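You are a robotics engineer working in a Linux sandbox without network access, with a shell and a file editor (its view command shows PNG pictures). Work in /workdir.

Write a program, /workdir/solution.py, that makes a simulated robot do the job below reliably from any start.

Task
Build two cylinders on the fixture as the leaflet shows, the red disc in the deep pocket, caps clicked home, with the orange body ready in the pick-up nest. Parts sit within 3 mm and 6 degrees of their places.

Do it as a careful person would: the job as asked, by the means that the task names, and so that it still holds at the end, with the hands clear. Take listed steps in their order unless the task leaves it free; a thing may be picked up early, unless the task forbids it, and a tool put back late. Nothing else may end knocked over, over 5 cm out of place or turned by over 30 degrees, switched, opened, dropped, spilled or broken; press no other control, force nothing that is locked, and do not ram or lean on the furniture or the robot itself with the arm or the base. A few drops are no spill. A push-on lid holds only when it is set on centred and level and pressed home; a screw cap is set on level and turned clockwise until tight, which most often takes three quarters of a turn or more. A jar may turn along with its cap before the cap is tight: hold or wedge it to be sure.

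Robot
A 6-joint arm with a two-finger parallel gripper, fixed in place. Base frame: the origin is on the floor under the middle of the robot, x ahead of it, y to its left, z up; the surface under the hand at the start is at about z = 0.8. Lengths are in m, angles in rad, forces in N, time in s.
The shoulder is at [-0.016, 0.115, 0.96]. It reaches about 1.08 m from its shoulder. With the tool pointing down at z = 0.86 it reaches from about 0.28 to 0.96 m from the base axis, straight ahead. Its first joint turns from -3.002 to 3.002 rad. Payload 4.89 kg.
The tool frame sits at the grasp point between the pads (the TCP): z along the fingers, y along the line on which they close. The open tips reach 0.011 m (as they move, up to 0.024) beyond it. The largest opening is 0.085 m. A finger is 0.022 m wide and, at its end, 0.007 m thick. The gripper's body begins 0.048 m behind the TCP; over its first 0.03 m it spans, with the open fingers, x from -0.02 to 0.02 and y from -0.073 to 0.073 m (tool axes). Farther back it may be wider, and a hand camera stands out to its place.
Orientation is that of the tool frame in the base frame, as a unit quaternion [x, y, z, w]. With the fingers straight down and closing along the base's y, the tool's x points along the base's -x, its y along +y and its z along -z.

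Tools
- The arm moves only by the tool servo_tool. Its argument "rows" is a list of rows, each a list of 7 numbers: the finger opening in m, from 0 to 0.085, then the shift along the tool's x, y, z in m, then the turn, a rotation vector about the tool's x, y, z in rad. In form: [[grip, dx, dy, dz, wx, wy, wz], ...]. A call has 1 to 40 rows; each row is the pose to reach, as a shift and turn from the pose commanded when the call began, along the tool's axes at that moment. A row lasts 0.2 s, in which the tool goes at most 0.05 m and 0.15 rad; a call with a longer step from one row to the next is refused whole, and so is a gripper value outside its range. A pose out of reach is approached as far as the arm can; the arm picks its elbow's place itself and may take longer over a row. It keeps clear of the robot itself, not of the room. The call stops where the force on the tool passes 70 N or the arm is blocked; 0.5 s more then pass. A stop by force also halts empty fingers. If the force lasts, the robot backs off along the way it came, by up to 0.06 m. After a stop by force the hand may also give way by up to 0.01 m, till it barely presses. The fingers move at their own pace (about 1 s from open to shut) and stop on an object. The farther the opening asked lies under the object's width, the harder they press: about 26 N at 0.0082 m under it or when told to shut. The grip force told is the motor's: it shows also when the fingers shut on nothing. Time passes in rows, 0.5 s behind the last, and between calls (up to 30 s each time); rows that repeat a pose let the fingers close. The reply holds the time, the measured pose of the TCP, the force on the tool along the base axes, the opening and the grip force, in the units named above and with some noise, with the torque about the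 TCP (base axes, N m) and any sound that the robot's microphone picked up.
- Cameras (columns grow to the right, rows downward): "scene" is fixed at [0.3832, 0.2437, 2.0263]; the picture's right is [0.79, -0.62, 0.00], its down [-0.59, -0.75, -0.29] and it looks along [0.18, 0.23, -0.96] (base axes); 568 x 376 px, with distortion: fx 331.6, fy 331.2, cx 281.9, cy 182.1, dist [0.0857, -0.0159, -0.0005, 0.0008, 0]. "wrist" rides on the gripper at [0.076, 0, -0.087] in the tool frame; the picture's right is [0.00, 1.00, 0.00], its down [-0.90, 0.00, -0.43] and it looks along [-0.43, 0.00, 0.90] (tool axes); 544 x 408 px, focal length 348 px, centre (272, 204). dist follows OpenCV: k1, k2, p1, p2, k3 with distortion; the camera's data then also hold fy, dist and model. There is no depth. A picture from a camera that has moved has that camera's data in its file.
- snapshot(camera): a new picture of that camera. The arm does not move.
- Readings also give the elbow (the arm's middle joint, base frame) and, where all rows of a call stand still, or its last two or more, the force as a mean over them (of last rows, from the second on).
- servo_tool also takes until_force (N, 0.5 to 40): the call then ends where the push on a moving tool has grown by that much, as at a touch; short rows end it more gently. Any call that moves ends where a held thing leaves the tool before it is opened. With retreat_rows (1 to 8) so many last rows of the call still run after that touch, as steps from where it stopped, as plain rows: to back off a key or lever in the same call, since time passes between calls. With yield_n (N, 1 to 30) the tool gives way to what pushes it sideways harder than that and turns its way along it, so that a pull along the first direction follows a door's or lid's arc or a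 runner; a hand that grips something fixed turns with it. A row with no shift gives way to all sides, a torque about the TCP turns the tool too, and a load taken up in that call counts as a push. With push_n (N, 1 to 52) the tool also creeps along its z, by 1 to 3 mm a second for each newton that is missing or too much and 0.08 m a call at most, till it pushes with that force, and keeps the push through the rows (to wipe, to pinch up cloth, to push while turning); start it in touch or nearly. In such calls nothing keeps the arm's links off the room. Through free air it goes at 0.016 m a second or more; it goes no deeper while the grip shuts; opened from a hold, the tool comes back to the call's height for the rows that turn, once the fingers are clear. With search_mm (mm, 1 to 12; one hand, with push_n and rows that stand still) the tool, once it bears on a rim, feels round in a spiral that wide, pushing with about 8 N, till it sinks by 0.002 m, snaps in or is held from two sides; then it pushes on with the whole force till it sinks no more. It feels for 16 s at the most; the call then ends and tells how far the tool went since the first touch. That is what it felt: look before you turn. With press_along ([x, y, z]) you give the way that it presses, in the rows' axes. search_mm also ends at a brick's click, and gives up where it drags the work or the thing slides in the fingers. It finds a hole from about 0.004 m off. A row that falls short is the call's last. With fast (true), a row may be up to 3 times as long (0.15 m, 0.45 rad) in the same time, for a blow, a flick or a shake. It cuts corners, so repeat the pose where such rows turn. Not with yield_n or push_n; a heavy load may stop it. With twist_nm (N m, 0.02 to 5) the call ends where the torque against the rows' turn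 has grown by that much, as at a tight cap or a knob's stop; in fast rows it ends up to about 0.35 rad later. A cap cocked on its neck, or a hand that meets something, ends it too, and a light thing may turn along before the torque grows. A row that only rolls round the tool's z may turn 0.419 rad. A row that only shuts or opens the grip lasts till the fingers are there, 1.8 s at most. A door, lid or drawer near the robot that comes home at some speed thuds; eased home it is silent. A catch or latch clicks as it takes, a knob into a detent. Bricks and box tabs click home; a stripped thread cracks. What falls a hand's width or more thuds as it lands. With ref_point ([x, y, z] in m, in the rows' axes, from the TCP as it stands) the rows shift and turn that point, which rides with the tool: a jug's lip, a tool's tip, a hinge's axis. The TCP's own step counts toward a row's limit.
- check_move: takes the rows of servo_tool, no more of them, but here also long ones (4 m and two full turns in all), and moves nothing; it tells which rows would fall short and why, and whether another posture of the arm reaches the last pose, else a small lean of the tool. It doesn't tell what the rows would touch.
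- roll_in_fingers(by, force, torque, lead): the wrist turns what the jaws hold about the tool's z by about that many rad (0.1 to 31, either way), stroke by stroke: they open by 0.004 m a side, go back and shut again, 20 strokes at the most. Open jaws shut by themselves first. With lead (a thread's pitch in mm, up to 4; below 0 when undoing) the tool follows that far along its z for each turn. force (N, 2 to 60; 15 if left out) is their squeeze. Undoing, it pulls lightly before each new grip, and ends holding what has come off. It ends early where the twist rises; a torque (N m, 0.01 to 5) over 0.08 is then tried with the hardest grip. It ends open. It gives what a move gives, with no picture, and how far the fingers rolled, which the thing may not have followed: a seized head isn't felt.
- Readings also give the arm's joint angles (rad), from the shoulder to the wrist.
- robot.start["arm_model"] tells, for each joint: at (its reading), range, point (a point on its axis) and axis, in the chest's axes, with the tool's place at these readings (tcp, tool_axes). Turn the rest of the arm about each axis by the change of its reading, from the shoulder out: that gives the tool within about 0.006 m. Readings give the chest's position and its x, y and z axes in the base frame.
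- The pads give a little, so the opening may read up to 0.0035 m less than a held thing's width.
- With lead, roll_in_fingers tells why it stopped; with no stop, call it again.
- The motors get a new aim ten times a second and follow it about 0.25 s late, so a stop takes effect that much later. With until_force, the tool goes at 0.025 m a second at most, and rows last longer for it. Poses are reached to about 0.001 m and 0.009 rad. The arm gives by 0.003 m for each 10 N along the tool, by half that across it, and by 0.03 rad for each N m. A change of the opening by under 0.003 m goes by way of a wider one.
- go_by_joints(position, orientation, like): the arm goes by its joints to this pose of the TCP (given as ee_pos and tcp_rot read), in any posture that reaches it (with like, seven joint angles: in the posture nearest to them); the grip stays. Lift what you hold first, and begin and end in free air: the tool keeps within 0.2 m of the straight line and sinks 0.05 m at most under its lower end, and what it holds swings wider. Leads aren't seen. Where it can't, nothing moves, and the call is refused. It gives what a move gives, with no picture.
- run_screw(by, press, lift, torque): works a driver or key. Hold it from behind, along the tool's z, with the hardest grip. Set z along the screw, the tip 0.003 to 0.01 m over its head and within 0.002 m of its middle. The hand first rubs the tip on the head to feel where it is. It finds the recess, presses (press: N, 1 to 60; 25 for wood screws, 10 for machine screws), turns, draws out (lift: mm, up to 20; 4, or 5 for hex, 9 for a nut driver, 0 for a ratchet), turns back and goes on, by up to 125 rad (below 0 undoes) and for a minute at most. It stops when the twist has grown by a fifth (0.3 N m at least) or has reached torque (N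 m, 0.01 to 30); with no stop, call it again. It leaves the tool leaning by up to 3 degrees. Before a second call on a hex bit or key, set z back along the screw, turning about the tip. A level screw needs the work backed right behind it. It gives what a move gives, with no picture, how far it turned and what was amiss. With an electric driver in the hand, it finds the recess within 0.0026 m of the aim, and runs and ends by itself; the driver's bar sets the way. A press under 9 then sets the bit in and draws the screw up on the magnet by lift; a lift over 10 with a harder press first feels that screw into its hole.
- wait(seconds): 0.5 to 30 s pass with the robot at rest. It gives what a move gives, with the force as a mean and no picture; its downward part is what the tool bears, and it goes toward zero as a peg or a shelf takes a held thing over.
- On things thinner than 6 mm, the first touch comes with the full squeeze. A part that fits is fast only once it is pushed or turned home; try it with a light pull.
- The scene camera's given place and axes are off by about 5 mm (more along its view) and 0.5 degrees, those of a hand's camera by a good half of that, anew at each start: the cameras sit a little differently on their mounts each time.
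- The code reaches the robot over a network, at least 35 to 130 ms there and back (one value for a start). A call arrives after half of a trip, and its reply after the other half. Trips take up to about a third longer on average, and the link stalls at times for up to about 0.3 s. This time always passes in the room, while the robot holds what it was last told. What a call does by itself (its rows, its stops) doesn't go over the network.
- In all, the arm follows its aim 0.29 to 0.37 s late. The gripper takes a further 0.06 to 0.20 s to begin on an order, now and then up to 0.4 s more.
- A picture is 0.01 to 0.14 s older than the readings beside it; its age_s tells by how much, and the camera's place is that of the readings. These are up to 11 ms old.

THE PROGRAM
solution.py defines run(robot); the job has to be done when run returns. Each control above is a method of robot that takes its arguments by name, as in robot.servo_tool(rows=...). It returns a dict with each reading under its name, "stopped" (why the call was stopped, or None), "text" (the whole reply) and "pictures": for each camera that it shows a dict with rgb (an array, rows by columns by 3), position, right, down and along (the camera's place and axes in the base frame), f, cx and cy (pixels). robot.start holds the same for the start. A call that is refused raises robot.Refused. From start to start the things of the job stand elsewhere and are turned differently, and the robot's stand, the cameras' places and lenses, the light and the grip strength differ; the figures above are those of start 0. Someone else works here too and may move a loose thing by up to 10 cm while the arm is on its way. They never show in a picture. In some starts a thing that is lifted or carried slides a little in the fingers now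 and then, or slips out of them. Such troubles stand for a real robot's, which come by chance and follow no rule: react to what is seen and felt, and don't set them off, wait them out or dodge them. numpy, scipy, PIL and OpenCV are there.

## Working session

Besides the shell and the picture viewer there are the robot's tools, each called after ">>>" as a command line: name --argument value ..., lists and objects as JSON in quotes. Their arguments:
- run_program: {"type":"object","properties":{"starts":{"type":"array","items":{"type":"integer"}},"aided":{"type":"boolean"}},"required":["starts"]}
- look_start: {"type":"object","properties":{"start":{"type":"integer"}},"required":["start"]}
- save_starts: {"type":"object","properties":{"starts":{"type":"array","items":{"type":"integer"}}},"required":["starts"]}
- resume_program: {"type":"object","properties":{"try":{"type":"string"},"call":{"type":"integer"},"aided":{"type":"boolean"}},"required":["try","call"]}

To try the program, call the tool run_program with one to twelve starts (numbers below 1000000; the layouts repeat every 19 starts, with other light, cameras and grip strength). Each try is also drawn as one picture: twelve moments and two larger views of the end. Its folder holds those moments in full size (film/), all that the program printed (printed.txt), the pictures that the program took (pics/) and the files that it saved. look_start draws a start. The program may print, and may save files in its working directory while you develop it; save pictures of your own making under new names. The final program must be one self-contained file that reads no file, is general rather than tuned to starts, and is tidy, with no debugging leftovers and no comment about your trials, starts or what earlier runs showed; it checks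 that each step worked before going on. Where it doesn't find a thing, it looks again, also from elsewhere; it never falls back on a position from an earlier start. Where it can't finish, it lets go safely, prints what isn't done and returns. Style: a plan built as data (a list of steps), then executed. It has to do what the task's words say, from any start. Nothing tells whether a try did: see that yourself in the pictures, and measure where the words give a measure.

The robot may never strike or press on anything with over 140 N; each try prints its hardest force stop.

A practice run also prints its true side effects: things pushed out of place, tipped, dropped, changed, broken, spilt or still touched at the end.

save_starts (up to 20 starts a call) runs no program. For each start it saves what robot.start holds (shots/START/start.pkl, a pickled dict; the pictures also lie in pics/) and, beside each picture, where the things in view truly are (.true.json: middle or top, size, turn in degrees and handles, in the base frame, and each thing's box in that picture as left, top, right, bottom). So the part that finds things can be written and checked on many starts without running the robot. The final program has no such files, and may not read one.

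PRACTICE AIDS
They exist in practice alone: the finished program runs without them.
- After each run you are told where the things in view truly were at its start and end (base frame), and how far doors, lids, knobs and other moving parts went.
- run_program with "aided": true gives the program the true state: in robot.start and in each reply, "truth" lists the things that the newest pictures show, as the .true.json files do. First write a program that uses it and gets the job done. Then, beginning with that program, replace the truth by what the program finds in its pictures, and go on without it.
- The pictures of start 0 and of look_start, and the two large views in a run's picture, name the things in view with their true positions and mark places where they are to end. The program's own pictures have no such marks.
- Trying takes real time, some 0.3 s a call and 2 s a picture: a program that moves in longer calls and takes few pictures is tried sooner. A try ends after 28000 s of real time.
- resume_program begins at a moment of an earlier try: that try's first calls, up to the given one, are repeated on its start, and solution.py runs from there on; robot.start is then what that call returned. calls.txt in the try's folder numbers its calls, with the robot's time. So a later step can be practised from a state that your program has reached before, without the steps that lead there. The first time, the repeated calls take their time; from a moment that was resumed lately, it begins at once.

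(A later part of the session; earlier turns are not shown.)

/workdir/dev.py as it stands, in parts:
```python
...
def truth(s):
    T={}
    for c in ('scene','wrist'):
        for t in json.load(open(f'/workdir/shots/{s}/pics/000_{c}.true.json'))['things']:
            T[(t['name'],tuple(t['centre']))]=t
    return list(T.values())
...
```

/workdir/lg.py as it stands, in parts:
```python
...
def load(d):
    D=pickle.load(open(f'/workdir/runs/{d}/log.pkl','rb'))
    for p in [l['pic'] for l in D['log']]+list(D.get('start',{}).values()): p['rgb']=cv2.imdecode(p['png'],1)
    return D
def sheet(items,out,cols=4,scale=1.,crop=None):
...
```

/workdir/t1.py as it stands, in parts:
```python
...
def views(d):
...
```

View /workdir/tmp/a.png

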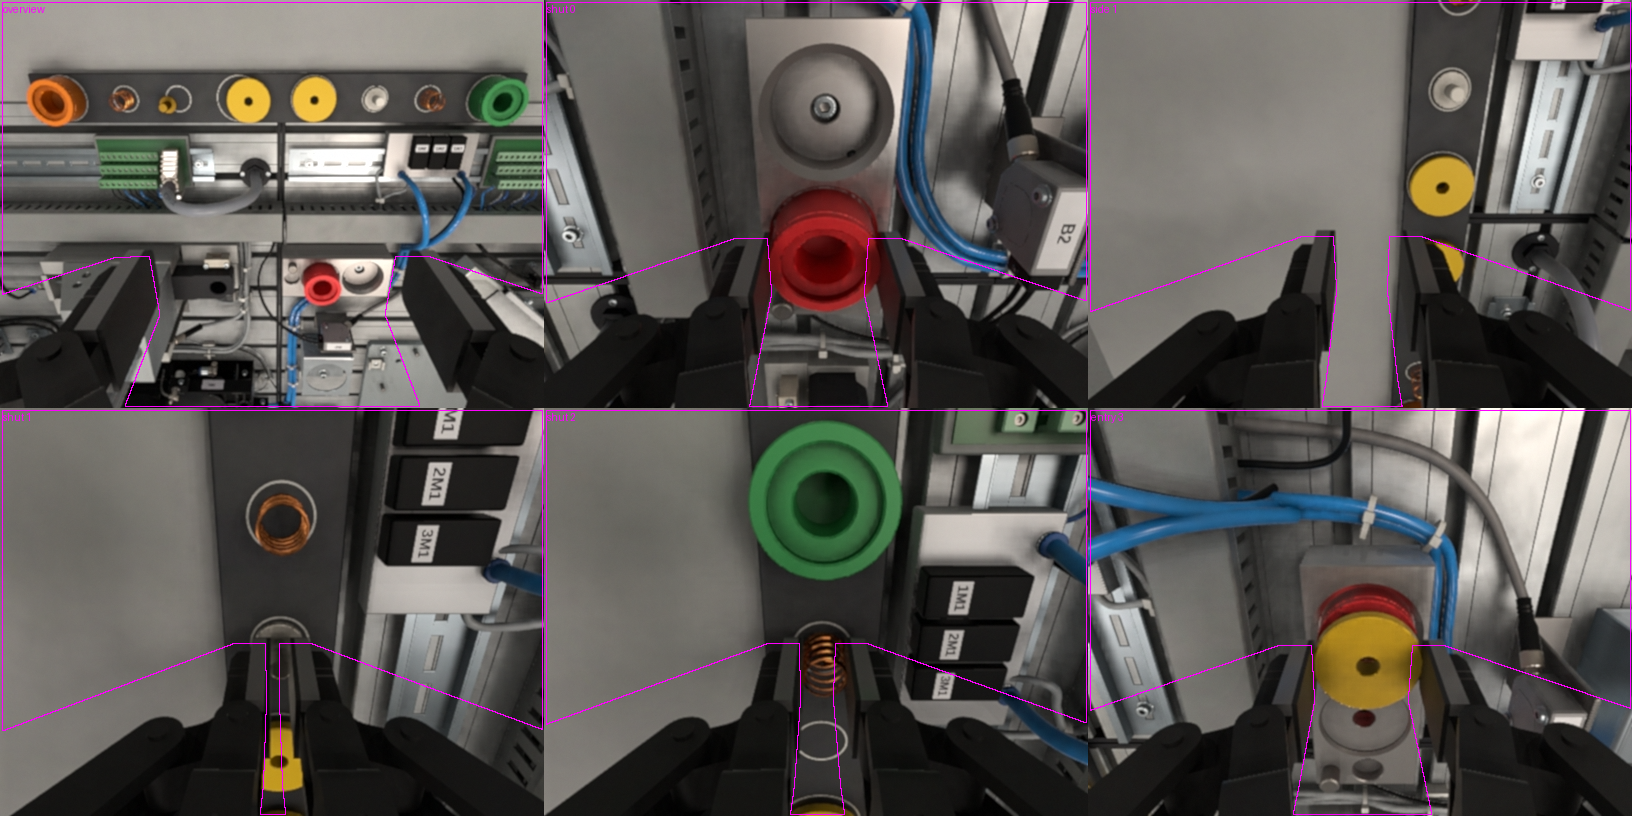

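View /workdir/tmp/b.png

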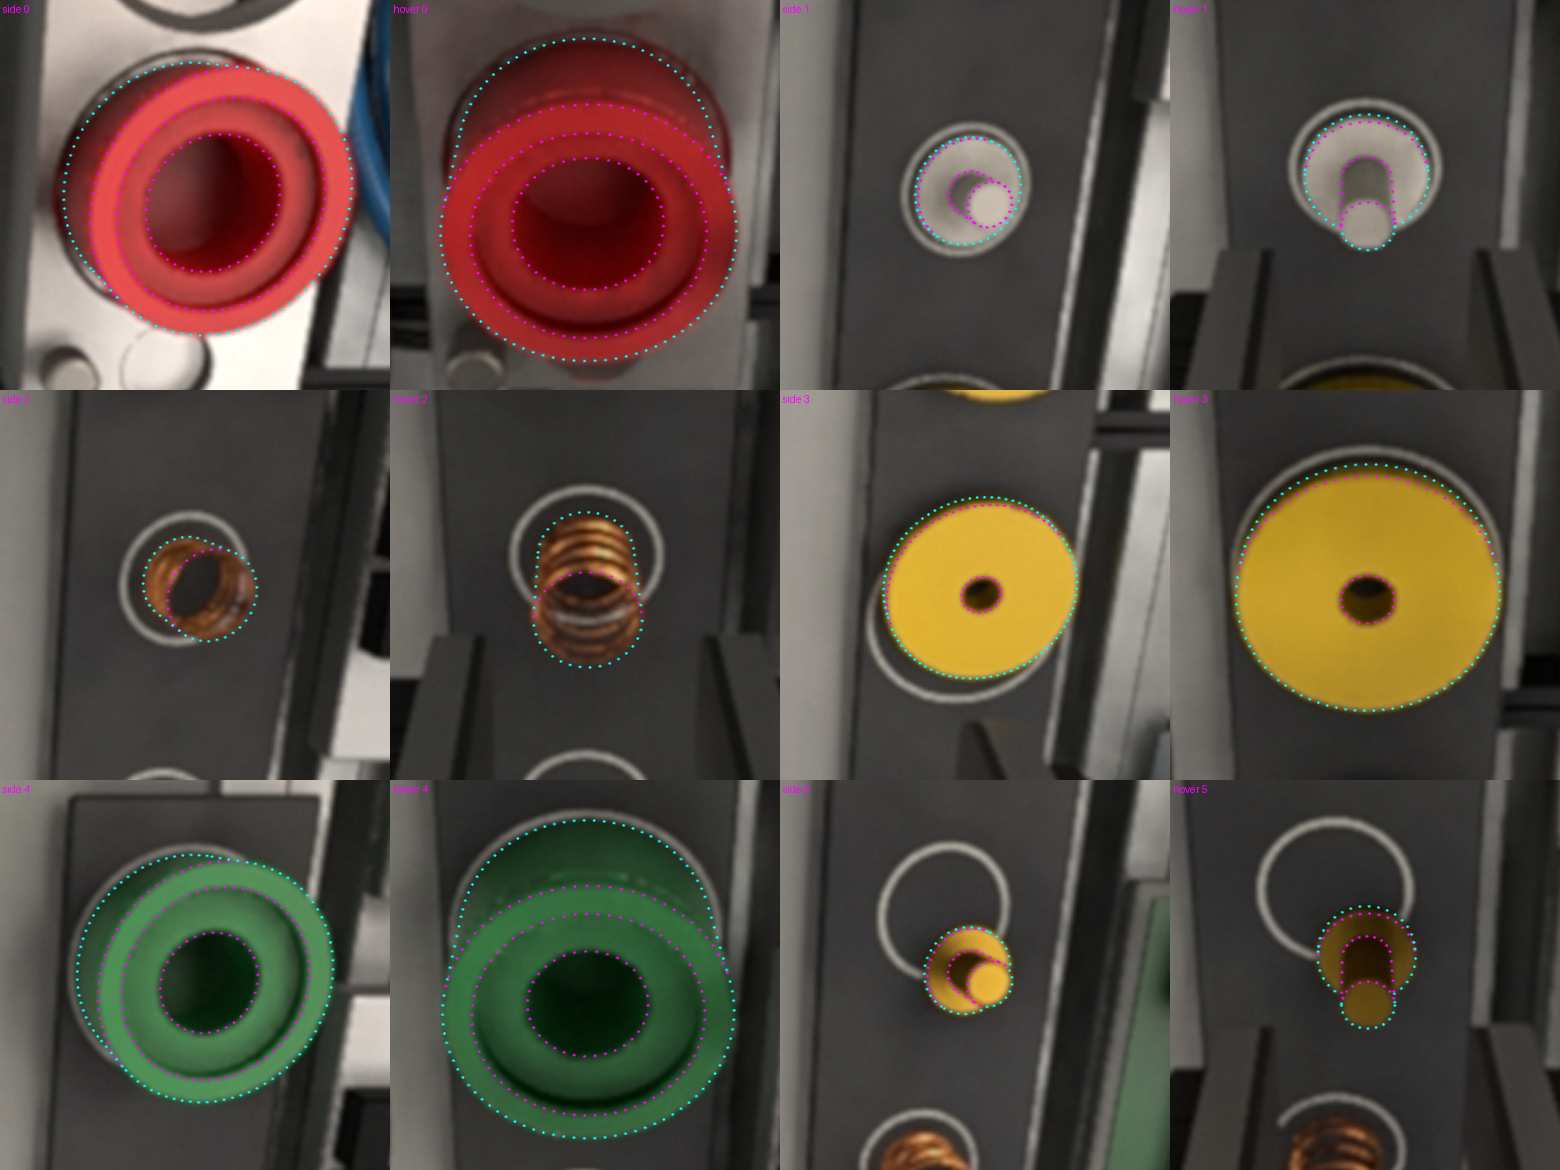

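```bash
cd /workdir; ls -la; ls src runs; wc -l src/*.py collect.py; cat src/a_data.py
```

```text
total 88
drwxr-xr-x  8 agent agent 4096 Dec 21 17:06 .
drwxr-xr-x 22 root  root  4096 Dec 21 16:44 ..
-rw-r--r--  1 agent agent 2554 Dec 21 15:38 ba.py
-rw-r--r--  1 agent agent 8976 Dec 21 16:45 collect.py
-rw-r--r--  1 agent agent 1671 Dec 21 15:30 dev.py
-rw-r--r--  1 agent agent 2143 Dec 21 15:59 exp.py
-rw-r--r--  1 agent agent 1889 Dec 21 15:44 explib.py
-rw-r--r--  1 agent agent  761 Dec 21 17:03 lg.py
-rw-r--r--  1 agent agent  654 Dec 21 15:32 mont.py
drwxr-xr-x  2 agent agent 4096 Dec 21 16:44 pics
drwxr-xr-x 18 agent agent 4096 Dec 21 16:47 runs
drwxr-xr-x 21 agent agent 4096 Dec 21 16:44 shots
-rw-r--r--  1 agent agent 8976 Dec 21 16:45 solution.py
drwxr-xr-x  2 agent agent 4096 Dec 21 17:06 src
drwxr-xr-x  3 agent agent 4096 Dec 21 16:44 start0
-rw-r--r--  1 agent agent 3212 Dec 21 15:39 sv.py
-rw-r--r--  1 agent agent 2452 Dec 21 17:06 t1.py
drwxr-xr-x  2 agent agent 4096 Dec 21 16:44 tmp
runs:
002_start13
003_start15
004_start15
005_start15
006_start15
007_start15
008_start15
009_start15
010_start15
011_start15
012_start1
012_start12
012_start14
012_start16
012_start3
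012_start7

src:
a_data.py
b_see.py
   51 src/a_data.py
  275 src/b_see.py
  151 collect.py
  477 total
"""Builds two practice cylinders on the fixture and puts the orange body in the pick-up nest.

Lengths are in mm and angles in degrees. Unless said otherwise, places are given in the station's
frame: x along the parts rail from the green body to the orange one, y from the rail toward the
fixture, z up from the table. That frame is found anew from the pictures at every start.
"""

from dataclasses import dataclass, field, replace
from functools import cached_property
from itertools import combinations, product

import cv2
import numpy as np
from scipy.optimize import least_squares
from scipy.spatial.transform import Rotation

UP = np.array([0.0, 0.0, 1.0])


# ---------------------------------------------------------------- the parts and the station

@dataclass(frozen=True)
class Kind:
    """A sort of part: its shape from the foot up, its colour and how it is held."""

    name: str
    stack: tuple    # the cylinders that it is made of: radius, bottom, top
    rings: tuple    # further circles seen from above: radius, height
    hue: tuple      # middle and half width; empty for white
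    tint: tuple     # weights of red, green and blue that make it stand out
    width: float    # its diameter where it is gripped
    pinch: float    # height of the fingertips above its foot

    @property
    def height(self):
        return self.stack[-1][2]

    @property
    def radius(self):
        return max(cylinder[0] for cylinder in self.stack)


BODY = ((20, 0, 25),)
RED = Kind("red disc", BODY, ((16, 25), (10.5, 21)), (-1, 11), (1, -1, 0), 40, 17)
GREEN = Kind("green body", BODY, ((16, 25), (8.5, 21)), (133, 24), (-1, 1, 0), 40, 8)
ORANGE = Kind("orange body", BODY, ((16, 25), (10.5, 21)), (24, 11), (1, 0, -1), 40, 11)
WHITE = Kind("wide white piston", ((10, 0, 3), (4, 3, 19)), (), (), (0.3, 0.4, 0.3), 8, 10.5)
BRASS = Kind("narrow brass piston", ((8, 0, 3), (4, 3, 19)), (), (42, 12), (1, 0, -1), 8, 10.5)
SPRING = Kind("copper spring", ((8, 0, 22),), (), (22, 13), (1, 0, -1), 16, 9.5)
CAP = Kind("yellow cap", ((15.7, 0, 4), (20, 4, 9)), ((4.1, 9),), (49, 11), (0, 1, -1), 40, 4.5)
```

```bash
cd /workdir; cat src/b_see.py
```

```text
# ---------------------------------------------------------------- geometry

def turn(axis, degrees):
    """The rotation matrix for a turn about an axis."""
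    return Rotation.from_rotvec(np.radians(degrees) * unit(axis)).as_matrix()


def unit(vectors):
    vectors = np.asarray(vectors, float)
    return vectors / np.maximum(np.linalg.norm(vectors, axis=-1, keepdims=True), 1e-9)


def across(axis):
    """Two unit vectors at right angles to the axis and to each other."""
    first = unit(np.cross(axis, UP if abs(axis[2]) < 0.9 else (1, 0, 0)))
    return first, np.cross(axis, first)


def apart(a, b):
    """The level distance between two places."""
    return float(np.hypot(a[0] - b[0], a[1] - b[1]))


def grid(reach, step, *directions):
    """All shifts up to the reach, in such steps, along the given directions."""
    ticks = np.arange(-round(reach / step), round(reach / step) + 1) * step
    return np.array(list(product(ticks, repeat=len(directions)))) @ np.array(directions, float)


def fingertip(opening):
    """How far the fingertips reach beyond the TCP at this opening."""
    return np.sqrt(54.6 ** 2 - (opening / 2 - 7) ** 2) - 30.5


@dataclass(frozen=True)
class Pose:
    place: np.ndarray
    axes: np.ndarray

    def outward(self, points):
        """Points given in this pose's own axes, in the frame that the pose is given in."""
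        return np.asarray(points, float) @ self.axes.T + self.place

    def inward(self, points):
        return (np.asarray(points, float) - self.place) @ self.axes

    def seen_from(self, frame):
        return Pose(frame.inward(self.place), frame.axes.T @ self.axes)

    def carrying(self, pose):
        return Pose(self.outward(pose.place), self.axes @ pose.axes)

    def shifted(self, shift):
        return Pose(self.place + shift, self.axes)


@dataclass(frozen=True)
class Part:
    """A part as it was seen: the middle of its foot, its axis and how well it fitted (0 to 1)."""

    kind: Kind
    foot: np.ndarray
    axis: np.ndarray = field(default_factory=UP.copy)
    fit: float = 0.0

    def at(self, height):
        return self.foot + height * self.axis

    @property
    def middle(self):
        return self.at(self.kind.height / 2)

    @property
    def tilt(self):
        return float(np.degrees(np.arccos(np.clip(self.axis[2], -1, 1))))


# ---------------------------------------------------------------- seeing

class View:
    """A picture, freed of distortion and colour cast, with the pose of its camera."""

    def __init__(self, picture, frame, mount=np.zeros(6), tool=None, opening=None):
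        left, _, right = np.linalg.svd(np.array([picture[k] for k in ("right", "down", "along")]).T)
        self.told = Pose(1000 * np.array(picture["position"]), left @ right)
        self.focal = np.array([picture["f"], picture.get("fy", picture["f"])])
        self.centre = np.array([picture["cx"], picture["cy"]])
        self.tool, self.opening, self.maps = tool, opening, {}
        self.set_camera(frame, mount)
        rgb = np.ascontiguousarray(picture["rgb"][..., :3])
        if np.any(picture.get("dist", 0)):
            lens = np.array([[self.focal[0], 0, self.centre[0]], [0, self.focal[1], self.centre[1]], [0, 0, 1]])
            rgb = cv2.undistort(rgb, lens, np.array(picture["dist"], float))
        rgb = rgb.astype(np.float32)
        sample = rgb[::4, ::4].reshape(-1, 3)
        sample = sample[(sample.min(1) > 50) & (sample.max(1) < 240)]
        cast = np.median(sample / sample.mean(1, keepdims=True), 0) if len(sample) else np.ones(3)
        self.rgb = cv2.GaussianBlur((rgb / cast).astype(np.float32), (0, 0), 0.6)

    def set_camera(self, frame, mount):
        """Places the camera in a frame, corrected by a shift and a turn along its own axes."""
        self.frame = frame
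        self.camera = self.told.carrying(Pose(mount[:3], Rotation.from_rotvec(mount[3:]).as_matrix())).seen_from(frame)

    def pixels(self, points):
        local = self.camera.inward(points)
        return local[..., :2] / np.maximum(local[..., 2:], 1) * self.focal + self.centre

    def ray(self, pixel):
        return unit(self.camera.axes @ np.append((pixel - self.centre) / self.focal, 1))

    def on_level(self, pixel, z):
        ray = self.ray(pixel)
        return self.camera.place + ray * (z - self.camera.place[2]) / min(ray[2], -1e-3)

    @cached_property
    def free(self):
        """1 where the picture isn't covered by the fingers."""
        free = np.ones(self.rgb.shape[:2], np.uint8)
        if self.tool is not None:
            half, tip = self.opening / 2, fingertip(self.opening)
            finger = [(12, half - 0.5, tip + 1), (12, half + 9.5, tip + 1), (12, half - 0.5, tip - 38),
                      (15, half + 24, tip - 38), (21, half + 2, tip - 62), (21, half + 70, tip - 62)]
            for side in (1, -1):
                corners = [(front * x, side * y, z) for x, y, z in finger for front in (1, -1)]
                hull = cv2.convexHull(self.pixels(self.frame.inward(self.tool.outward(corners))).astype(np.int32))
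                cv2.fillConvexPoly(free, hull, 0)
        return cv2.erode(free, np.ones((5, 5)), borderValue=0).astype(np.float32)

    def tinted(self, tint):
        if tint not in self.maps:
            self.maps[tint] = self.rgb @ np.array(tint, np.float32)
        return self.maps[tint]

    def coloured(self, kind):
        """How well each pixel has the colour of this kind of part, from 0 to 1."""
        if kind.hue not in self.maps:
            hue, saturation, value = cv2.split(cv2.cvtColor(self.rgb, cv2.COLOR_RGB2HSV))
            off = np.abs((hue - kind.hue[0] + 180) % 360 - 180)
            self.maps[kind.hue] = (np.clip((kind.hue[1] - off) / 4 + 0.5, 0, 1) * np.clip((saturation - 0.2) / 0.15, 0, 1)
                                   * np.clip((saturation * value - 8) / 10, 0, 1))
        return self.maps[kind.hue]

    def blobs(self, kind, z):
        """Patches of the kind's colour, as places at the height z, with their diameters."""
        mask = cv2.morphologyEx((self.coloured(kind) > 0.5).astype(np.uint8), cv2.MORPH_CLOSE, np.ones((3, 3)))
        _, _, stats, middles = cv2.connectedComponentsWithStats(mask)
        found = []
        for area, middle in zip(stats[1:, 4], middles[1:]):
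            if area >= 6:
                place = self.on_level(middle, z)
                found.append((place, 2 * np.sqrt(area / np.pi) * self.camera.inward(place)[2] / self.focal[0]))
        return found

    def steps(self, image, points, normals, reach):
        """The image's fall across edges through these points, and where that could be seen."""
        pixels = self.pixels(points).astype(np.float32)
        shift = (reach * normals).astype(np.float32)
        return sample(image, pixels - shift) - sample(image, pixels + shift), sample(self.free, pixels)

    def normals(self, points, tangents):
        along = unit(self.pixels(points + 0.1 * tangents) - self.pixels(points))
        return np.stack([along[:, 1], -along[:, 0]], 1)


def sample(image, pixels):
    return cv2.remap(image, pixels, None, cv2.INTER_LINEAR, borderMode=cv2.BORDER_REPLICATE)


def circle(middle, radius, axis=UP, spacing=1.5):
    """Points round a circle, with the outward direction at each."""
    angles = np.linspace(0, 2 * np.pi, max(20, int(2 * np.pi * radius / spacing)), endpoint=False)
    first, second = across(axis)
    outward = np.outer(np.cos(angles), first) + np.outer(np.sin(angles), second)
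    return middle + radius * outward, outward


def meets_cylinder(eye, points, part, cylinder, beyond):
    """Whether the sight lines to the points pass through a cylinder of the part, before or beyond them."""
    radius, bottom, top = cylinder
    depths = np.arange(0.7, 45, 0.7) * (1 if beyond else -1)
    local = points[:, None] + unit(points - eye)[:, None] * depths[:, None] - part.foot
    height = local @ part.axis
    inside = (height > bottom) & (height < top) & ((local ** 2).sum(2) - height ** 2 < radius ** 2)
    return inside.any(1)


def part_edges(view, part, lowest=-np.inf):
    """The edges of a part seen in a view: points, outward normals in the picture, and which are outline."""
    eye, axis, stack = view.camera.place, part.axis, part.kind.stack
    rise = (eye - part.foot) @ axis
    aside = eye - part.at(rise)
    pieces = []
    for cylinder in stack:
        radius, bottom, top = cylinder
        own = []
        for height, face_seen in ((top, rise > top), (bottom, rise < bottom)):
            points, outward = circle(part.at(height), radius, axis)
            wall_seen = outward @ aside > radius
            seen = wall_seen | face_seen
            own.append((points[seen], np.cross(axis, outward[seen]), outward[seen], (wall_seen != face_seen)[seen]))
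        distance = np.linalg.norm(aside)
        if distance > radius:
            spacing = 1.5 * np.linalg.norm(eye - part.foot) / distance
            heights = np.arange(bottom + spacing / 2, top, spacing)
            for side in (1, -1):
                outward = turn(axis, side * np.degrees(np.arccos(radius / distance))) @ unit(aside)
                ones = np.ones((len(heights), 1))
                own.append((part.foot + np.outer(heights, axis) + radius * outward, ones * axis, ones * outward, ones[:, 0] > 0))
        points, tangents, outward, outline = (np.concatenate(column) for column in zip(*own))
        seen = np.ones(len(points), bool)
        for other in stack:
            if other is not cylinder:
                seen &= ~meets_cylinder(eye, points, part, other, False)
                outline &= ~meets_cylinder(eye, points, part, other, True)
        pieces.append((points[seen], tangents[seen], outward[seen], outline[seen]))
    if rise > part.kind.height:
        for radius, height in part.kind.rings:
            points, outward = circle(part.at(height), radius, axis)
            pieces.append((points, np.cross(axis, outward), outward, np.zeros(len(points), bool)))
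    points, tangents, outward, outline = (np.concatenate(column) for column in zip(*pieces))
    normals = view.normals(points, tangents)
    normals *= np.sign(((view.pixels(points + outward) - view.pixels(points)) * normals).sum(1, keepdims=True))
    keep = points[:, 2] > lowest
    return points[keep], normals[keep], outline[keep]


def seen_mean(values, seen):
    """The mean over the edge points in sight; it fades where under half of them are."""
    return (values * seen).sum(-1) / np.maximum(seen.sum(-1), 0.5 * max(seen.shape[-1], 1))


def outline_score(view, kind, points, normals, outline):
    """How well the outline parts the kind's colour from its surroundings, for each set of points."""
    if not kind.hue:
        return edge_score(view, kind, points, normals, outline, 1.3)
    fall, seen = view.steps(view.coloured(kind), points[:, outline], normals[outline], 2.2)
    return seen_mean(fall, seen)


def edge_score(view, kind, points, normals, outline, reach=0.8):
    """How sharply the kind's tint changes across its edges, for each set of points."""
    fall, seen = view.steps(view.tinted(kind.tint), points, normals, reach)
    if kind.hue:
        value = np.where(outline, fall, 0.7 * np.abs(fall))
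        return seen_mean(value / np.sqrt(np.abs(value) + 10), seen)
    along = view.steps(view.tinted(kind.tint), points, normals[:, ::-1] * (1, -1), reach)[0]
    value = np.where(outline & (fall < 0), 0.6, 1) * (np.abs(fall) - np.abs(along))
    return seen_mean(value / (np.abs(value) + 8), seen)


def best_shift(views, part, shifts, score, lowest=-np.inf):
    total = 0
    for view in views:
        points, normals, outline = part_edges(view, part, lowest)
        total = total + score(view, part.kind, points + shifts[:, None], normals, outline)
    best = int(np.argmax(total))
    return replace(part, foot=part.foot + shifts[best], fit=float(total[best]) / len(views))


def scan(views, guess, reach, lowest=-np.inf):
    """The best fits for an upright part at the guess's height, one for each tile within the reach."""
    tile = min(reach, 15)
    shifts = grid(tile, 1, (1, 0, 0), (0, 1, 0))
    return sorted((best_shift(views, replace(guess, foot=guess.foot + middle), shifts, outline_score, lowest)
                   for middle in grid(max(reach - tile, 0) + 0.9 * tile, 2 * tile, (1, 0, 0), (0, 1, 0))),
                  key=lambda part: -part.fit)


def refine(views, part, directions=np.eye(3)[:2], lowest=-np.inf, steps=(0.6, 0.3, 0.1)):
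    """Shifts a part along the directions until its edges lie on those in the pictures."""
    for step in steps:
        part = best_shift(views, part, grid(3 * step, step, *directions), edge_score, lowest)
    return best_shift(views, part, np.zeros((1, 3)), outline_score, lowest)
```

```bash
cd /workdir; cat collect.py; cat lg.py; cat t1.py
```

```text
import numpy as np, pickle, cv2
from scipy.spatial.transform import Rotation as Rot
def rz(d): return Rot.from_euler('z',d,degrees=True).as_matrix()
def tip(w): return 24.1-54.6+np.sqrt(54.6**2-(w/2-7)**2)
def down(yaw,lean=(0,0,0)): return Rot.from_rotvec(np.radians(lean)).as_matrix()@rz(yaw)@np.diag([-1.,1,-1])
class Lost(Exception): pass
class Arm:
    def __init__(s,robot,O):
        s.robot=robot; s.r=robot.start; s.O=O; s.RS=rz(-45); s.g=85; s.aim=s.pose; s.n=0; s.log=[]; s.T={}
    @property
    def pose(s): return s.RS.T@(np.array(s.r['ee_pos'])*1000-s.O), s.RS.T@Rot.from_quat(s.r['tcp_rot']).as_matrix()
    def rep(s,tag):
        r=s.r
        print(s.n,tag,'t',r['time_s'],'p',s.pose[0].round(1),'F',r.get('mean force') or r['contact_force'],'w',r['width'],r['grasp_force'],(r['stopped'] or '')[:60],[l for l in r['text'].split('\n') if 'heard' in l or 'went since' in l] or '')
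    def call(s,rows,**kw):
        s.n+=1; s.r=s.robot.servo_tool(rows=rows,**kw)
        if s.r['stopped'] and 'left the tool' in s.r['stopped']:
            s.aim=s.pose; s.rep('LOST'); raise Lost
    def follow(s,poses,pace=35,rest=3,**kw):
        p0,R0=s.aim; p,R=s.aim; rows=[]
        for q,Q in poses:
            q=np.array(q,float); w=Rot.from_matrix(R.T@Q).as_rotvec()
            n=int(max(np.linalg.norm(q-p)/pace,np.linalg.norm(w)/0.13))+1
            for k in range(1,n+1):
                rows.append([s.g/1000,*(R0.T@(p+(q-p)*k/n-p0)/1000),*Rot.from_matrix(R0.T@R@Rot.from_rotvec(w*k/n).as_matrix()).as_rotvec()])
            p,R=q,Q
        s.call(rows+[rows[-1]]*rest,**kw)
        if s.r['stopped']:
            if "row's line" in s.r['stopped']:
                d=(p-p0)/np.linalg.norm(p-p0); s.aim=(p0+d*(d@(s.pose[0]-p0)),R)
            else: s.aim=s.pose
            return False
        s.aim=(p,R)
        return True
    def go(s,p,yaw,g=None,lean=(0,0,0),**kw):
        if g is not None: s.g=g
        s.follow([(p,down(yaw,lean))],**kw); s.rep(f'go {np.round(p,1)} {yaw}')
    def grip(s,g):
        s.g=g; s.call([[g/1000,0,0,0,0,0,0]]*3); s.rep(f'grip {g}')
    def trim(s,xy,off,tol=.5,n=5):
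        h=[]
        for i in range(n+1):
            m,M=s.pose; e=np.array(xy)-(m+M@off)[:2]; h.append(round(float(np.hypot(*e)),2))
            if np.hypot(*e)<tol or i==n: break
            p,R=s.aim; s.follow([(p+.6*np.array([*e,0]),R)],rest=2); s.aim=(p+.3*np.array([*e,0]),R)
        s.rep(f'trim {h} tilt {np.degrees(np.arccos(-s.pose[1][2,2])):.2f}')
    def lower(s,d,f,step=1.):
        p,R=s.aim; ok=s.follow([(p-[0,0,d],R)],pace=step,rest=2,until_force=f); s.rep(f'lower {d:.1f}'); return not ok
    def snap(s,tag,cam='wrist'):
        s.n+=1; r=s.robot.snapshot(camera=cam); p=dict(r['pictures'][cam]); p['png']=cv2.imencode('.png',p.pop('rgb'),[cv2.IMWRITE_PNG_COMPRESSION,3])[1]
        s.log.append(dict(n=s.n,tag=tag,cam=cam,pic=p,r={k:v for k,v in s.r.items() if k not in('text','truth','pictures')},truth=r.get('truth'),pose=s.pose))
        return r.get('truth') or []
    def st(s,t): return s.RS.T@(np.array(t['centre'])*1000-s.O)
def run(robot):
    np.set_printoptions(suppress=True)
    T=robot.start['truth']
    T=T['things'] if isinstance(T,dict) else T
    O=np.mean([t['centre'] for t in T if t['name'] in('green practice body','orange practice body')],0)*[1000,1000,0]
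    A=Arm(robot,O); A.start={c:{**{k:v for k,v in p.items() if k!='rgb'},'png':cv2.imencode('.png',p['rgb'])[1]} for c,p in robot.start['pictures'].items()}
    try: job(A)
    except Lost:
        p=A.pose[0]; A.g=85
        A.go([p[0],p[1],1000],0); 
        for c in ('scene','wrist'):
            for t in A.snap('lost',c):
                if 'size' in t and t['name'] in NAMES: print('   ',t['name'],A.st(t).round(1),t.get('tilt'))
        A.go([p[0],p[1],1000],90); A.snap('lost')
    finally: pickle.dump(dict(O=O,log=A.log,start=A.start,truth=T),open('log.pkl','wb'))
NAMES=('red disc part','wide white piston','copper spring','yellow practice cap','green practice body','narrow brass piston','orange practice body')
def job(A):
    W={}
    def see(tag):
        T=A.snap(tag); T=T['things'] if isinstance(T,dict) else T
        out=[(t['name'],A.st(t),t) for t in T if t['name'] in NAMES]
        return out
    def find(tag,name,near):
        c=[(np.linalg.norm(p[:2]-near[:2]),i,p,t) for i,(n,p,t) in enumerate(see(tag)) if n==name]
        if not c: return None,None
        return min(c)[2:]
    A.go([0,20,1060],90); S=see('overview'); print([(n[:8],p.round(0).tolist()) for n,p,t in S])
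    F=[p for n,p,t in S if n==NAMES[0]][0]; F=np.array([F[0]+.0,F[1]+.3]); deep=F-[47.6,0]; nest=F+[-171.2,16.7]
    A.go([0,50,915],90); see('cal')
    A.go([-45,-10,915],180); see('cal')
    A.go([0,10,930],135,lean=(0,25,0)); see('cal')
    A.go([10,0,930],45,lean=(0,-20,0)); see('cal')
    A.go([0,-20,930],0,lean=(25,0,0)); see('cal')
    A.go([60,0,990],0); see('cal')
    A.go([F[0]-25,F[1]+30,940],90); see('fix')
    A.go([F[0]+10,F[1],940],0); see('fix')
    A.go([F[0]-25,F[1]-30,940],-90); see('fix')
    A.go([nest[0]+25,nest[1]-25,940],-45); see('nest')
    A.go([nest[0]-10,nest[1]-10,940],0); see('nest')
    steps=[(0,F,16.8,40,50,25),(1,(-93,0),11,8,24,19),(2,(-143,0),8,16,26,22),(3,(-35,0),4.5,40,50,9),(4,(-201,0),8,40,50,25),(5,(93,0),11,8,24,19),(2,(143,0),8,16,26,22),(3,(35,0),4.5,40,50,9),(6,(201,0),11,40,50,25)]
    for k,(i,home,gz,w,op,h) in enumerate(steps):
        name=NAMES[i]; print('=====',name); yaw=-45 if i==6 else 0
        home=np.array(home,float); c=[(np.linalg.norm(p[:2]-home),j,p) for j,(n,p,t) in enumerate(S) if n==name]; at=min(c)[2]
        for tries in range(4):
            A.go([*(at[:2]+rz(yaw)[:2,:2]@[45,-50]),930],yaw,g=op); p,t=find(f'side {k}',name,at)
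            if p is None or np.linalg.norm(p[:2]-at[:2])>3:
                print('MOVED',at,p,t)
                if p is None or np.linalg.norm(p[:2]-at[:2])>105:
                    A.go([at[0],at[1],1060],yaw); p,t=find(f'search {k}',name,at); print(p,t)
                at=p; continue
            foot=t['foot_top_z'][0]*1000
            A.follow([([*at[:2],930],down(yaw)),([*at[:2],max(foot+h,835)+12+tip(op)],down(yaw))]); p,t=find(f'hover {k}',name,at)
            if p is None or np.linalg.norm(p[:2]-at[:2])>3:
                print('MOVED hover',at,p,t); A.go([*at[:2],930],yaw)
                if p is not None: at=p
                continue
            A.go([*at[:2],foot+gz+tip(w)],yaw,pace=8,until_force=6); A.trim(at[:2],np.array([0,0,tip(w)]),tol=.5,n=3); p,t=find(f'open {k}',name,at)
            if p is None or np.linalg.norm(p[:2]-at[:2])>3:
                print('MOVED late',at,p,t); A.go([*at[:2],930],yaw)
                if p is not None: at=p
                continue
            break
        A.grip(0); p,t=find(f'shut {k}',name,at); m,M=A.pose; off=M.T@(np.array([*at[:2],foot])-m); off[1]=0
        def inhand(tag):
            p,t=find(tag,name,A.pose[0]); m,M=A.pose
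            if p is not None: print('    in hand',tag,(M.T@(p-m)).round(1),t.get('tilt'))
        print('    in hand',(M.T@(p-m)).round(1) if p is not None else None)
        A.go([*at[:2],865+off[2]],yaw,pace=15); inhand(f'lifted {k}')
        goal=nest if i==6 else deep if k<4 else F
        top={0:830,4:830,8:838.3}.get(k,839 if k<4 else 852)
        H=872+off[2]
        way=[([*at[:2],H],down(yaw))]
        if i!=0: way+=[([-60,0,H],down(yaw)),([-60,150,H],down(yaw))]
        if i==6: way+=[([-60,170,H+20],down(yaw)),([*goal,H+20],down(yaw))]
        way+=[([*goal,H+10],down(yaw))]
        A.follow(way); A.rep('carried'); inhand(f'above {k}')
        entry={1:top-4,2:top-4,5:top-4}.get(i,top)
        if i==3: entry=top+2
        p=np.array([*goal,entry+2])-down(yaw)@off
        A.go(p,yaw,pace=10,until_force=5); A.trim(goal,off); inhand(f'entry {k}')
        z=lambda: (A.pose[0]+A.pose[1]@off)[2]
        if i==3:
            A.lower(9,6); print('    foot',z(),'top',top)
            if z()>top-1:
                A.call([[0,0,0,0,0,0,0]]*5,push_n=16,search_mm=2.5); A.aim=(A.pose[0],A.aim[1]); A.rep('search'); print('    foot',z())
            if 'snap' not in A.r['text']:
                A.lower(8,14); print('    foot',z())
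        else:
            end={0:812,4:825,6:829}.get(i,top+1-gz)
            hit=A.lower(z()-end,3); print('    foot',z(),'end',end)
            if hit and z()>end+3.5:
                A.call([[0,0,0,0,0,0,0]]*5,push_n=8,search_mm=2); A.aim=(A.pose[0],A.aim[1]); A.rep('search'); print('    foot',z())
        A.grip(w+7)
        if i==3:
            A.go([*goal,top+20+tip(0)],yaw,pace=15); A.grip(0); A.go([*goal,top+11+tip(0)],yaw,pace=5); A.lower(16,22); print('    pressed tips at',A.pose[0][2]-tip(0),'top',top); A.g=47
        A.go([*goal,930],yaw,pace=15)
        print('    placed',[(n[:8],p.round(0).tolist(),t.get('tilt')) for n,p,t in see(f'after {k}') if np.linalg.norm(p[:2]-goal)<25])
        if i in(1,2,5): A.go([*(goal+rz(yaw)[:2,:2]@[55,0]),915],yaw); see(f'top {k}')
import pickle, numpy as np, cv2, glob
from PIL import Image, ImageDraw
def load(d):
    D=pickle.load(open(f'/workdir/runs/{d}/log.pkl','rb'))
    for p in [l['pic'] for l in D['log']]+list(D.get('start',{}).values()): p['rgb']=cv2.imdecode(p['png'],1)
    return D
def sheet(items,out,cols=4,scale=1.,crop=None):
    ims=[]
    for rgb,t in items:
        a=Image.fromarray(rgb)
        if crop: a=a.crop(crop)
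        a=a.resize((int(a.width*scale),int(a.height*scale)),Image.LANCZOS); ImageDraw.Draw(a).text((3,3),str(t),fill=(255,0,255)); ims.append(a)
    w=max(a.width for a in ims);h=max(a.height for a in ims)
    M=Image.new('RGB',(w*cols,h*((len(ims)+cols-1)//cols)))
    for k,a in enumerate(ims): M.paste(a,(w*(k%cols),h*(k//cols)))
    M.save(out)
import sys,time
exec(open('src/a_data.py').read()+open('src/b_see.py').read())
from lg import *
np.set_printoptions(suppress=True,precision=2,linewidth=200)
KN={'red disc part':RED,'green practice body':GREEN,'orange practice body':ORANGE,'wide white piston':WHITE,'narrow brass piston':BRASS,'copper spring':SPRING,'yellow practice cap':CAP}
def views(d):
    D=load(d); fr=Pose(np.array(D['O'])+[0,0,800],turn(UP,-45)); out=[]
    for l in D['log']:
        if l['cam']!='wrist': continue
        tool=Pose(np.array(l['r']['ee_pos'])*1000,Rotation.from_quat(l['r']['tcp_rot']).as_matrix())
        v=View(l['pic'],fr,tool=tool,opening=l['r']['width']*1000); v.tag=l['tag']; v.raw=l['pic']['rgb']
        T=l['truth']; T=T['things'] if isinstance(T,dict) else T
        v.truth=[(KN[t['name']],fr.inward(np.array(t['centre'])*1000),t) for t in T if t['name'] in KN]
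        out.append(v)
    return fr,out
def foot_of(k,c,t):
    z=t['foot_top_z'][0]*1000-800
    return np.array([c[0],c[1],z])
def draw(v,parts,k=2,crop=None):
    im=cv2.resize(v.raw,None,fx=k,fy=k,interpolation=cv2.INTER_CUBIC)
    for p in parts:
        P,N,o=part_edges(v,p)
        for q,oo in zip(v.pixels(P),o): cv2.circle(im,tuple(((q+.5)*k*16-8).astype(int)),12,(0,255,255) if oo else (255,0,255),-1,cv2.LINE_AA,4)
    if crop is not None:
        c=(v.pixels(crop[0])*k).astype(int); h=crop[1]*k
        im=cv2.copyMakeBorder(im,h,h,h,h,cv2.BORDER_CONSTANT)[max(c[1],0):c[1]+2*h,max(c[0],0):c[0]+2*h]
    return im
if __name__=='__main__':
    fr,V=views('012_start14'); it=[]
    for v in V:
        if v.tag in ('overview','side 1','shut 1','shut 0','shut 2','entry 3'):
            im=v.raw.copy(); im[cv2.morphologyEx(v.free,cv2.MORPH_GRADIENT,np.ones((2,2)))>0]=(255,0,255); it.append((im,v.tag))
    sheet(it,'tmp/a.png',3)
    it=[]
    for v in V:
        if v.tag.split()[0] in('side','hover') and int(v.tag[-1])<6:
            k=[RED,WHITE,SPRING,CAP,GREEN,BRASS][int(v.tag[-1])]
            c=min([(np.linalg.norm(v.pixels(c)-(300,170)),i,foot_of(kk,c,t)) for i,(kk,c,t) in enumerate(v.truth) if kk is k])[2]
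            t0=time.time(); p=scan([v],Part(k,c),12)[0]; t1=time.time(); q=refine([v],p,np.array([[1,0,0],[0,1,0],-v.ray(v.pixels(p.middle))*3]))
            print(v.tag,k.name,p.foot-c,round(p.fit,2),q.foot-c,round(q.fit,2),round(t1-t0,2),round(time.time()-t1,2))
            it.append((draw(v,[q],3,(q.middle,65)),v.tag))
    sheet(it,'tmp/b.png',4)
```

```bash
cd /workdir; cat > t2.py <<'E'
from t1 import *
fr,V=views('012_start1')
sheet([(v.raw,v.tag) for v in V[:12]],'tmp/a.png',3)
print([v.tag for v in V])
print(V[0].truth[0][2])
D=load('012_start1'); print(D['truth'])
E
python t2.py | cut -c1-3000; ls runs/012_start1
```

```text
['overview', 'cal', 'cal', 'cal', 'cal', 'cal', 'cal', 'fix', 'fix', 'fix', 'nest', 'nest', 'side 0', 'hover 0', 'open 0', 'shut 0', 'lifted 0', 'above 0', 'entry 0', 'after 0', 'side 1', 'hover 1', 'open 1', 'shut 1', 'lifted 1', 'above 1', 'entry 1', 'after 1', 'top 1', 'side 2', 'hover 2', 'open 2', 'shut 2', 'lifted 2', 'above 2', 'entry 2', 'after 2', 'top 2', 'side 3', 'hover 3', 'open 3', 'shut 3', 'lifted 3', 'above 3', 'entry 3', 'after 3', 'side 4', 'hover 4', 'open 4', 'shut 4', 'lifted 4', 'above 4', 'entry 4', 'after 4', 'side 5', 'hover 5', 'open 5', 'shut 5', 'lifted 5', 'above 5', 'entry 5', 'after 5', 'top 5', 'side 6', 'hover 6', 'open 6', 'shut 6', 'lifted 6', 'above 6', 'entry 6', 'after 6', 'top 6', 'side 7', 'hover 7', 'open 7', 'shut 7', 'lifted 7', 'above 7', 'entry 7', 'after 7', 'side 8', 'hover 8', 'open 8', 'shut 8', 'lifted 8', 'above 8', 'entry 8', 'after 8']
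{'name': 'red disc part', 'centre': [0.753, 0.322, 0.839], 'size': [0.04, 0.04, 0.025], 'yaw': -45.0, 'tilt': 0, 'foot_top_z': [0.827, 0.852]}
[{'name': 'red disc part', 'centre': [0.753, 0.322, 0.839], 'size': [0.04, 0.04, 0.025], 'yaw': -45.0, 'tilt': 0, 'foot_top_z': [0.827, 0.852]}, {'name': 'wide white piston', 'centre': [0.588, 0.217, 0.816], 'size': [0.02, 0.02, 0.019], 'yaw': -45.0, 'tilt': 0, 'foot_top_z': [0.807, 0.826]}, {'name': 'green practice body', 'centre': [0.511, 0.294, 0.819], 'size': [0.04, 0.04, 0.025], 'yaw': -45.0, 'tilt': 0, 'foot_top_z': [0.807, 0.832]}, {'name': 'narrow brass piston', 'centre': [0.703, 0.087, 0.816], 'size': [0.016, 0.016, 0.019], 'yaw': -91.0, 'tilt': 0, 'foot_top_z': [0.807, 0.826]}, {'name': 'copper spring', 'centre': [0.754, 0.051, 0.813], 'size': [0.016, 0.016, 0.012], 'yaw': -45.0, 'tilt': 0, 'foot_top_z': [0.807, 0.818]}, {'name': 'orange practice body', 'centre': [0.795, 0.01, 0.819], 'size': [0.04, 0.04, 0.025], 'yaw': -45.0, 'tilt': 0, 'foot_top_z': [0.807, 0.832]}, {'name': 'yellow practice cap', 'centre': [0.629, 0.176, 0.811], 'size': [0.04, 0.04, 0.009], 'yaw': -45.0, 'tilt': 0, 'foot_top_z': [0.807, 0.816]}, {'name': 'yellow practice cap', 'centre': [0.678, 0.127, 0.811], 'size': [0.04, 0.04, 0.009], 'yaw': -45.0, 'tilt': 0, 'foot_top_z': [0.807, 0.816]}, {'name': 'upper coils', 'centre': [0.754, 0.051, 0.821], 'moves': 'slides', 'axis': [0.0, 0.0, -1.0], 'now': 0.0, 'shut_open': [0.0, 0.008]}, {'name': 'practice parts rail', 'centre': [0.653, 0.152, 0.803], 'size': [0.462, 0.046, 0.007], 'yaw': -45.0, 'tilt': 0, 'foot_top_z': [0.8, 0.807]}]
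calls.txt
film
film.png
log.pkl
pics
printed.txt
solution.py
```

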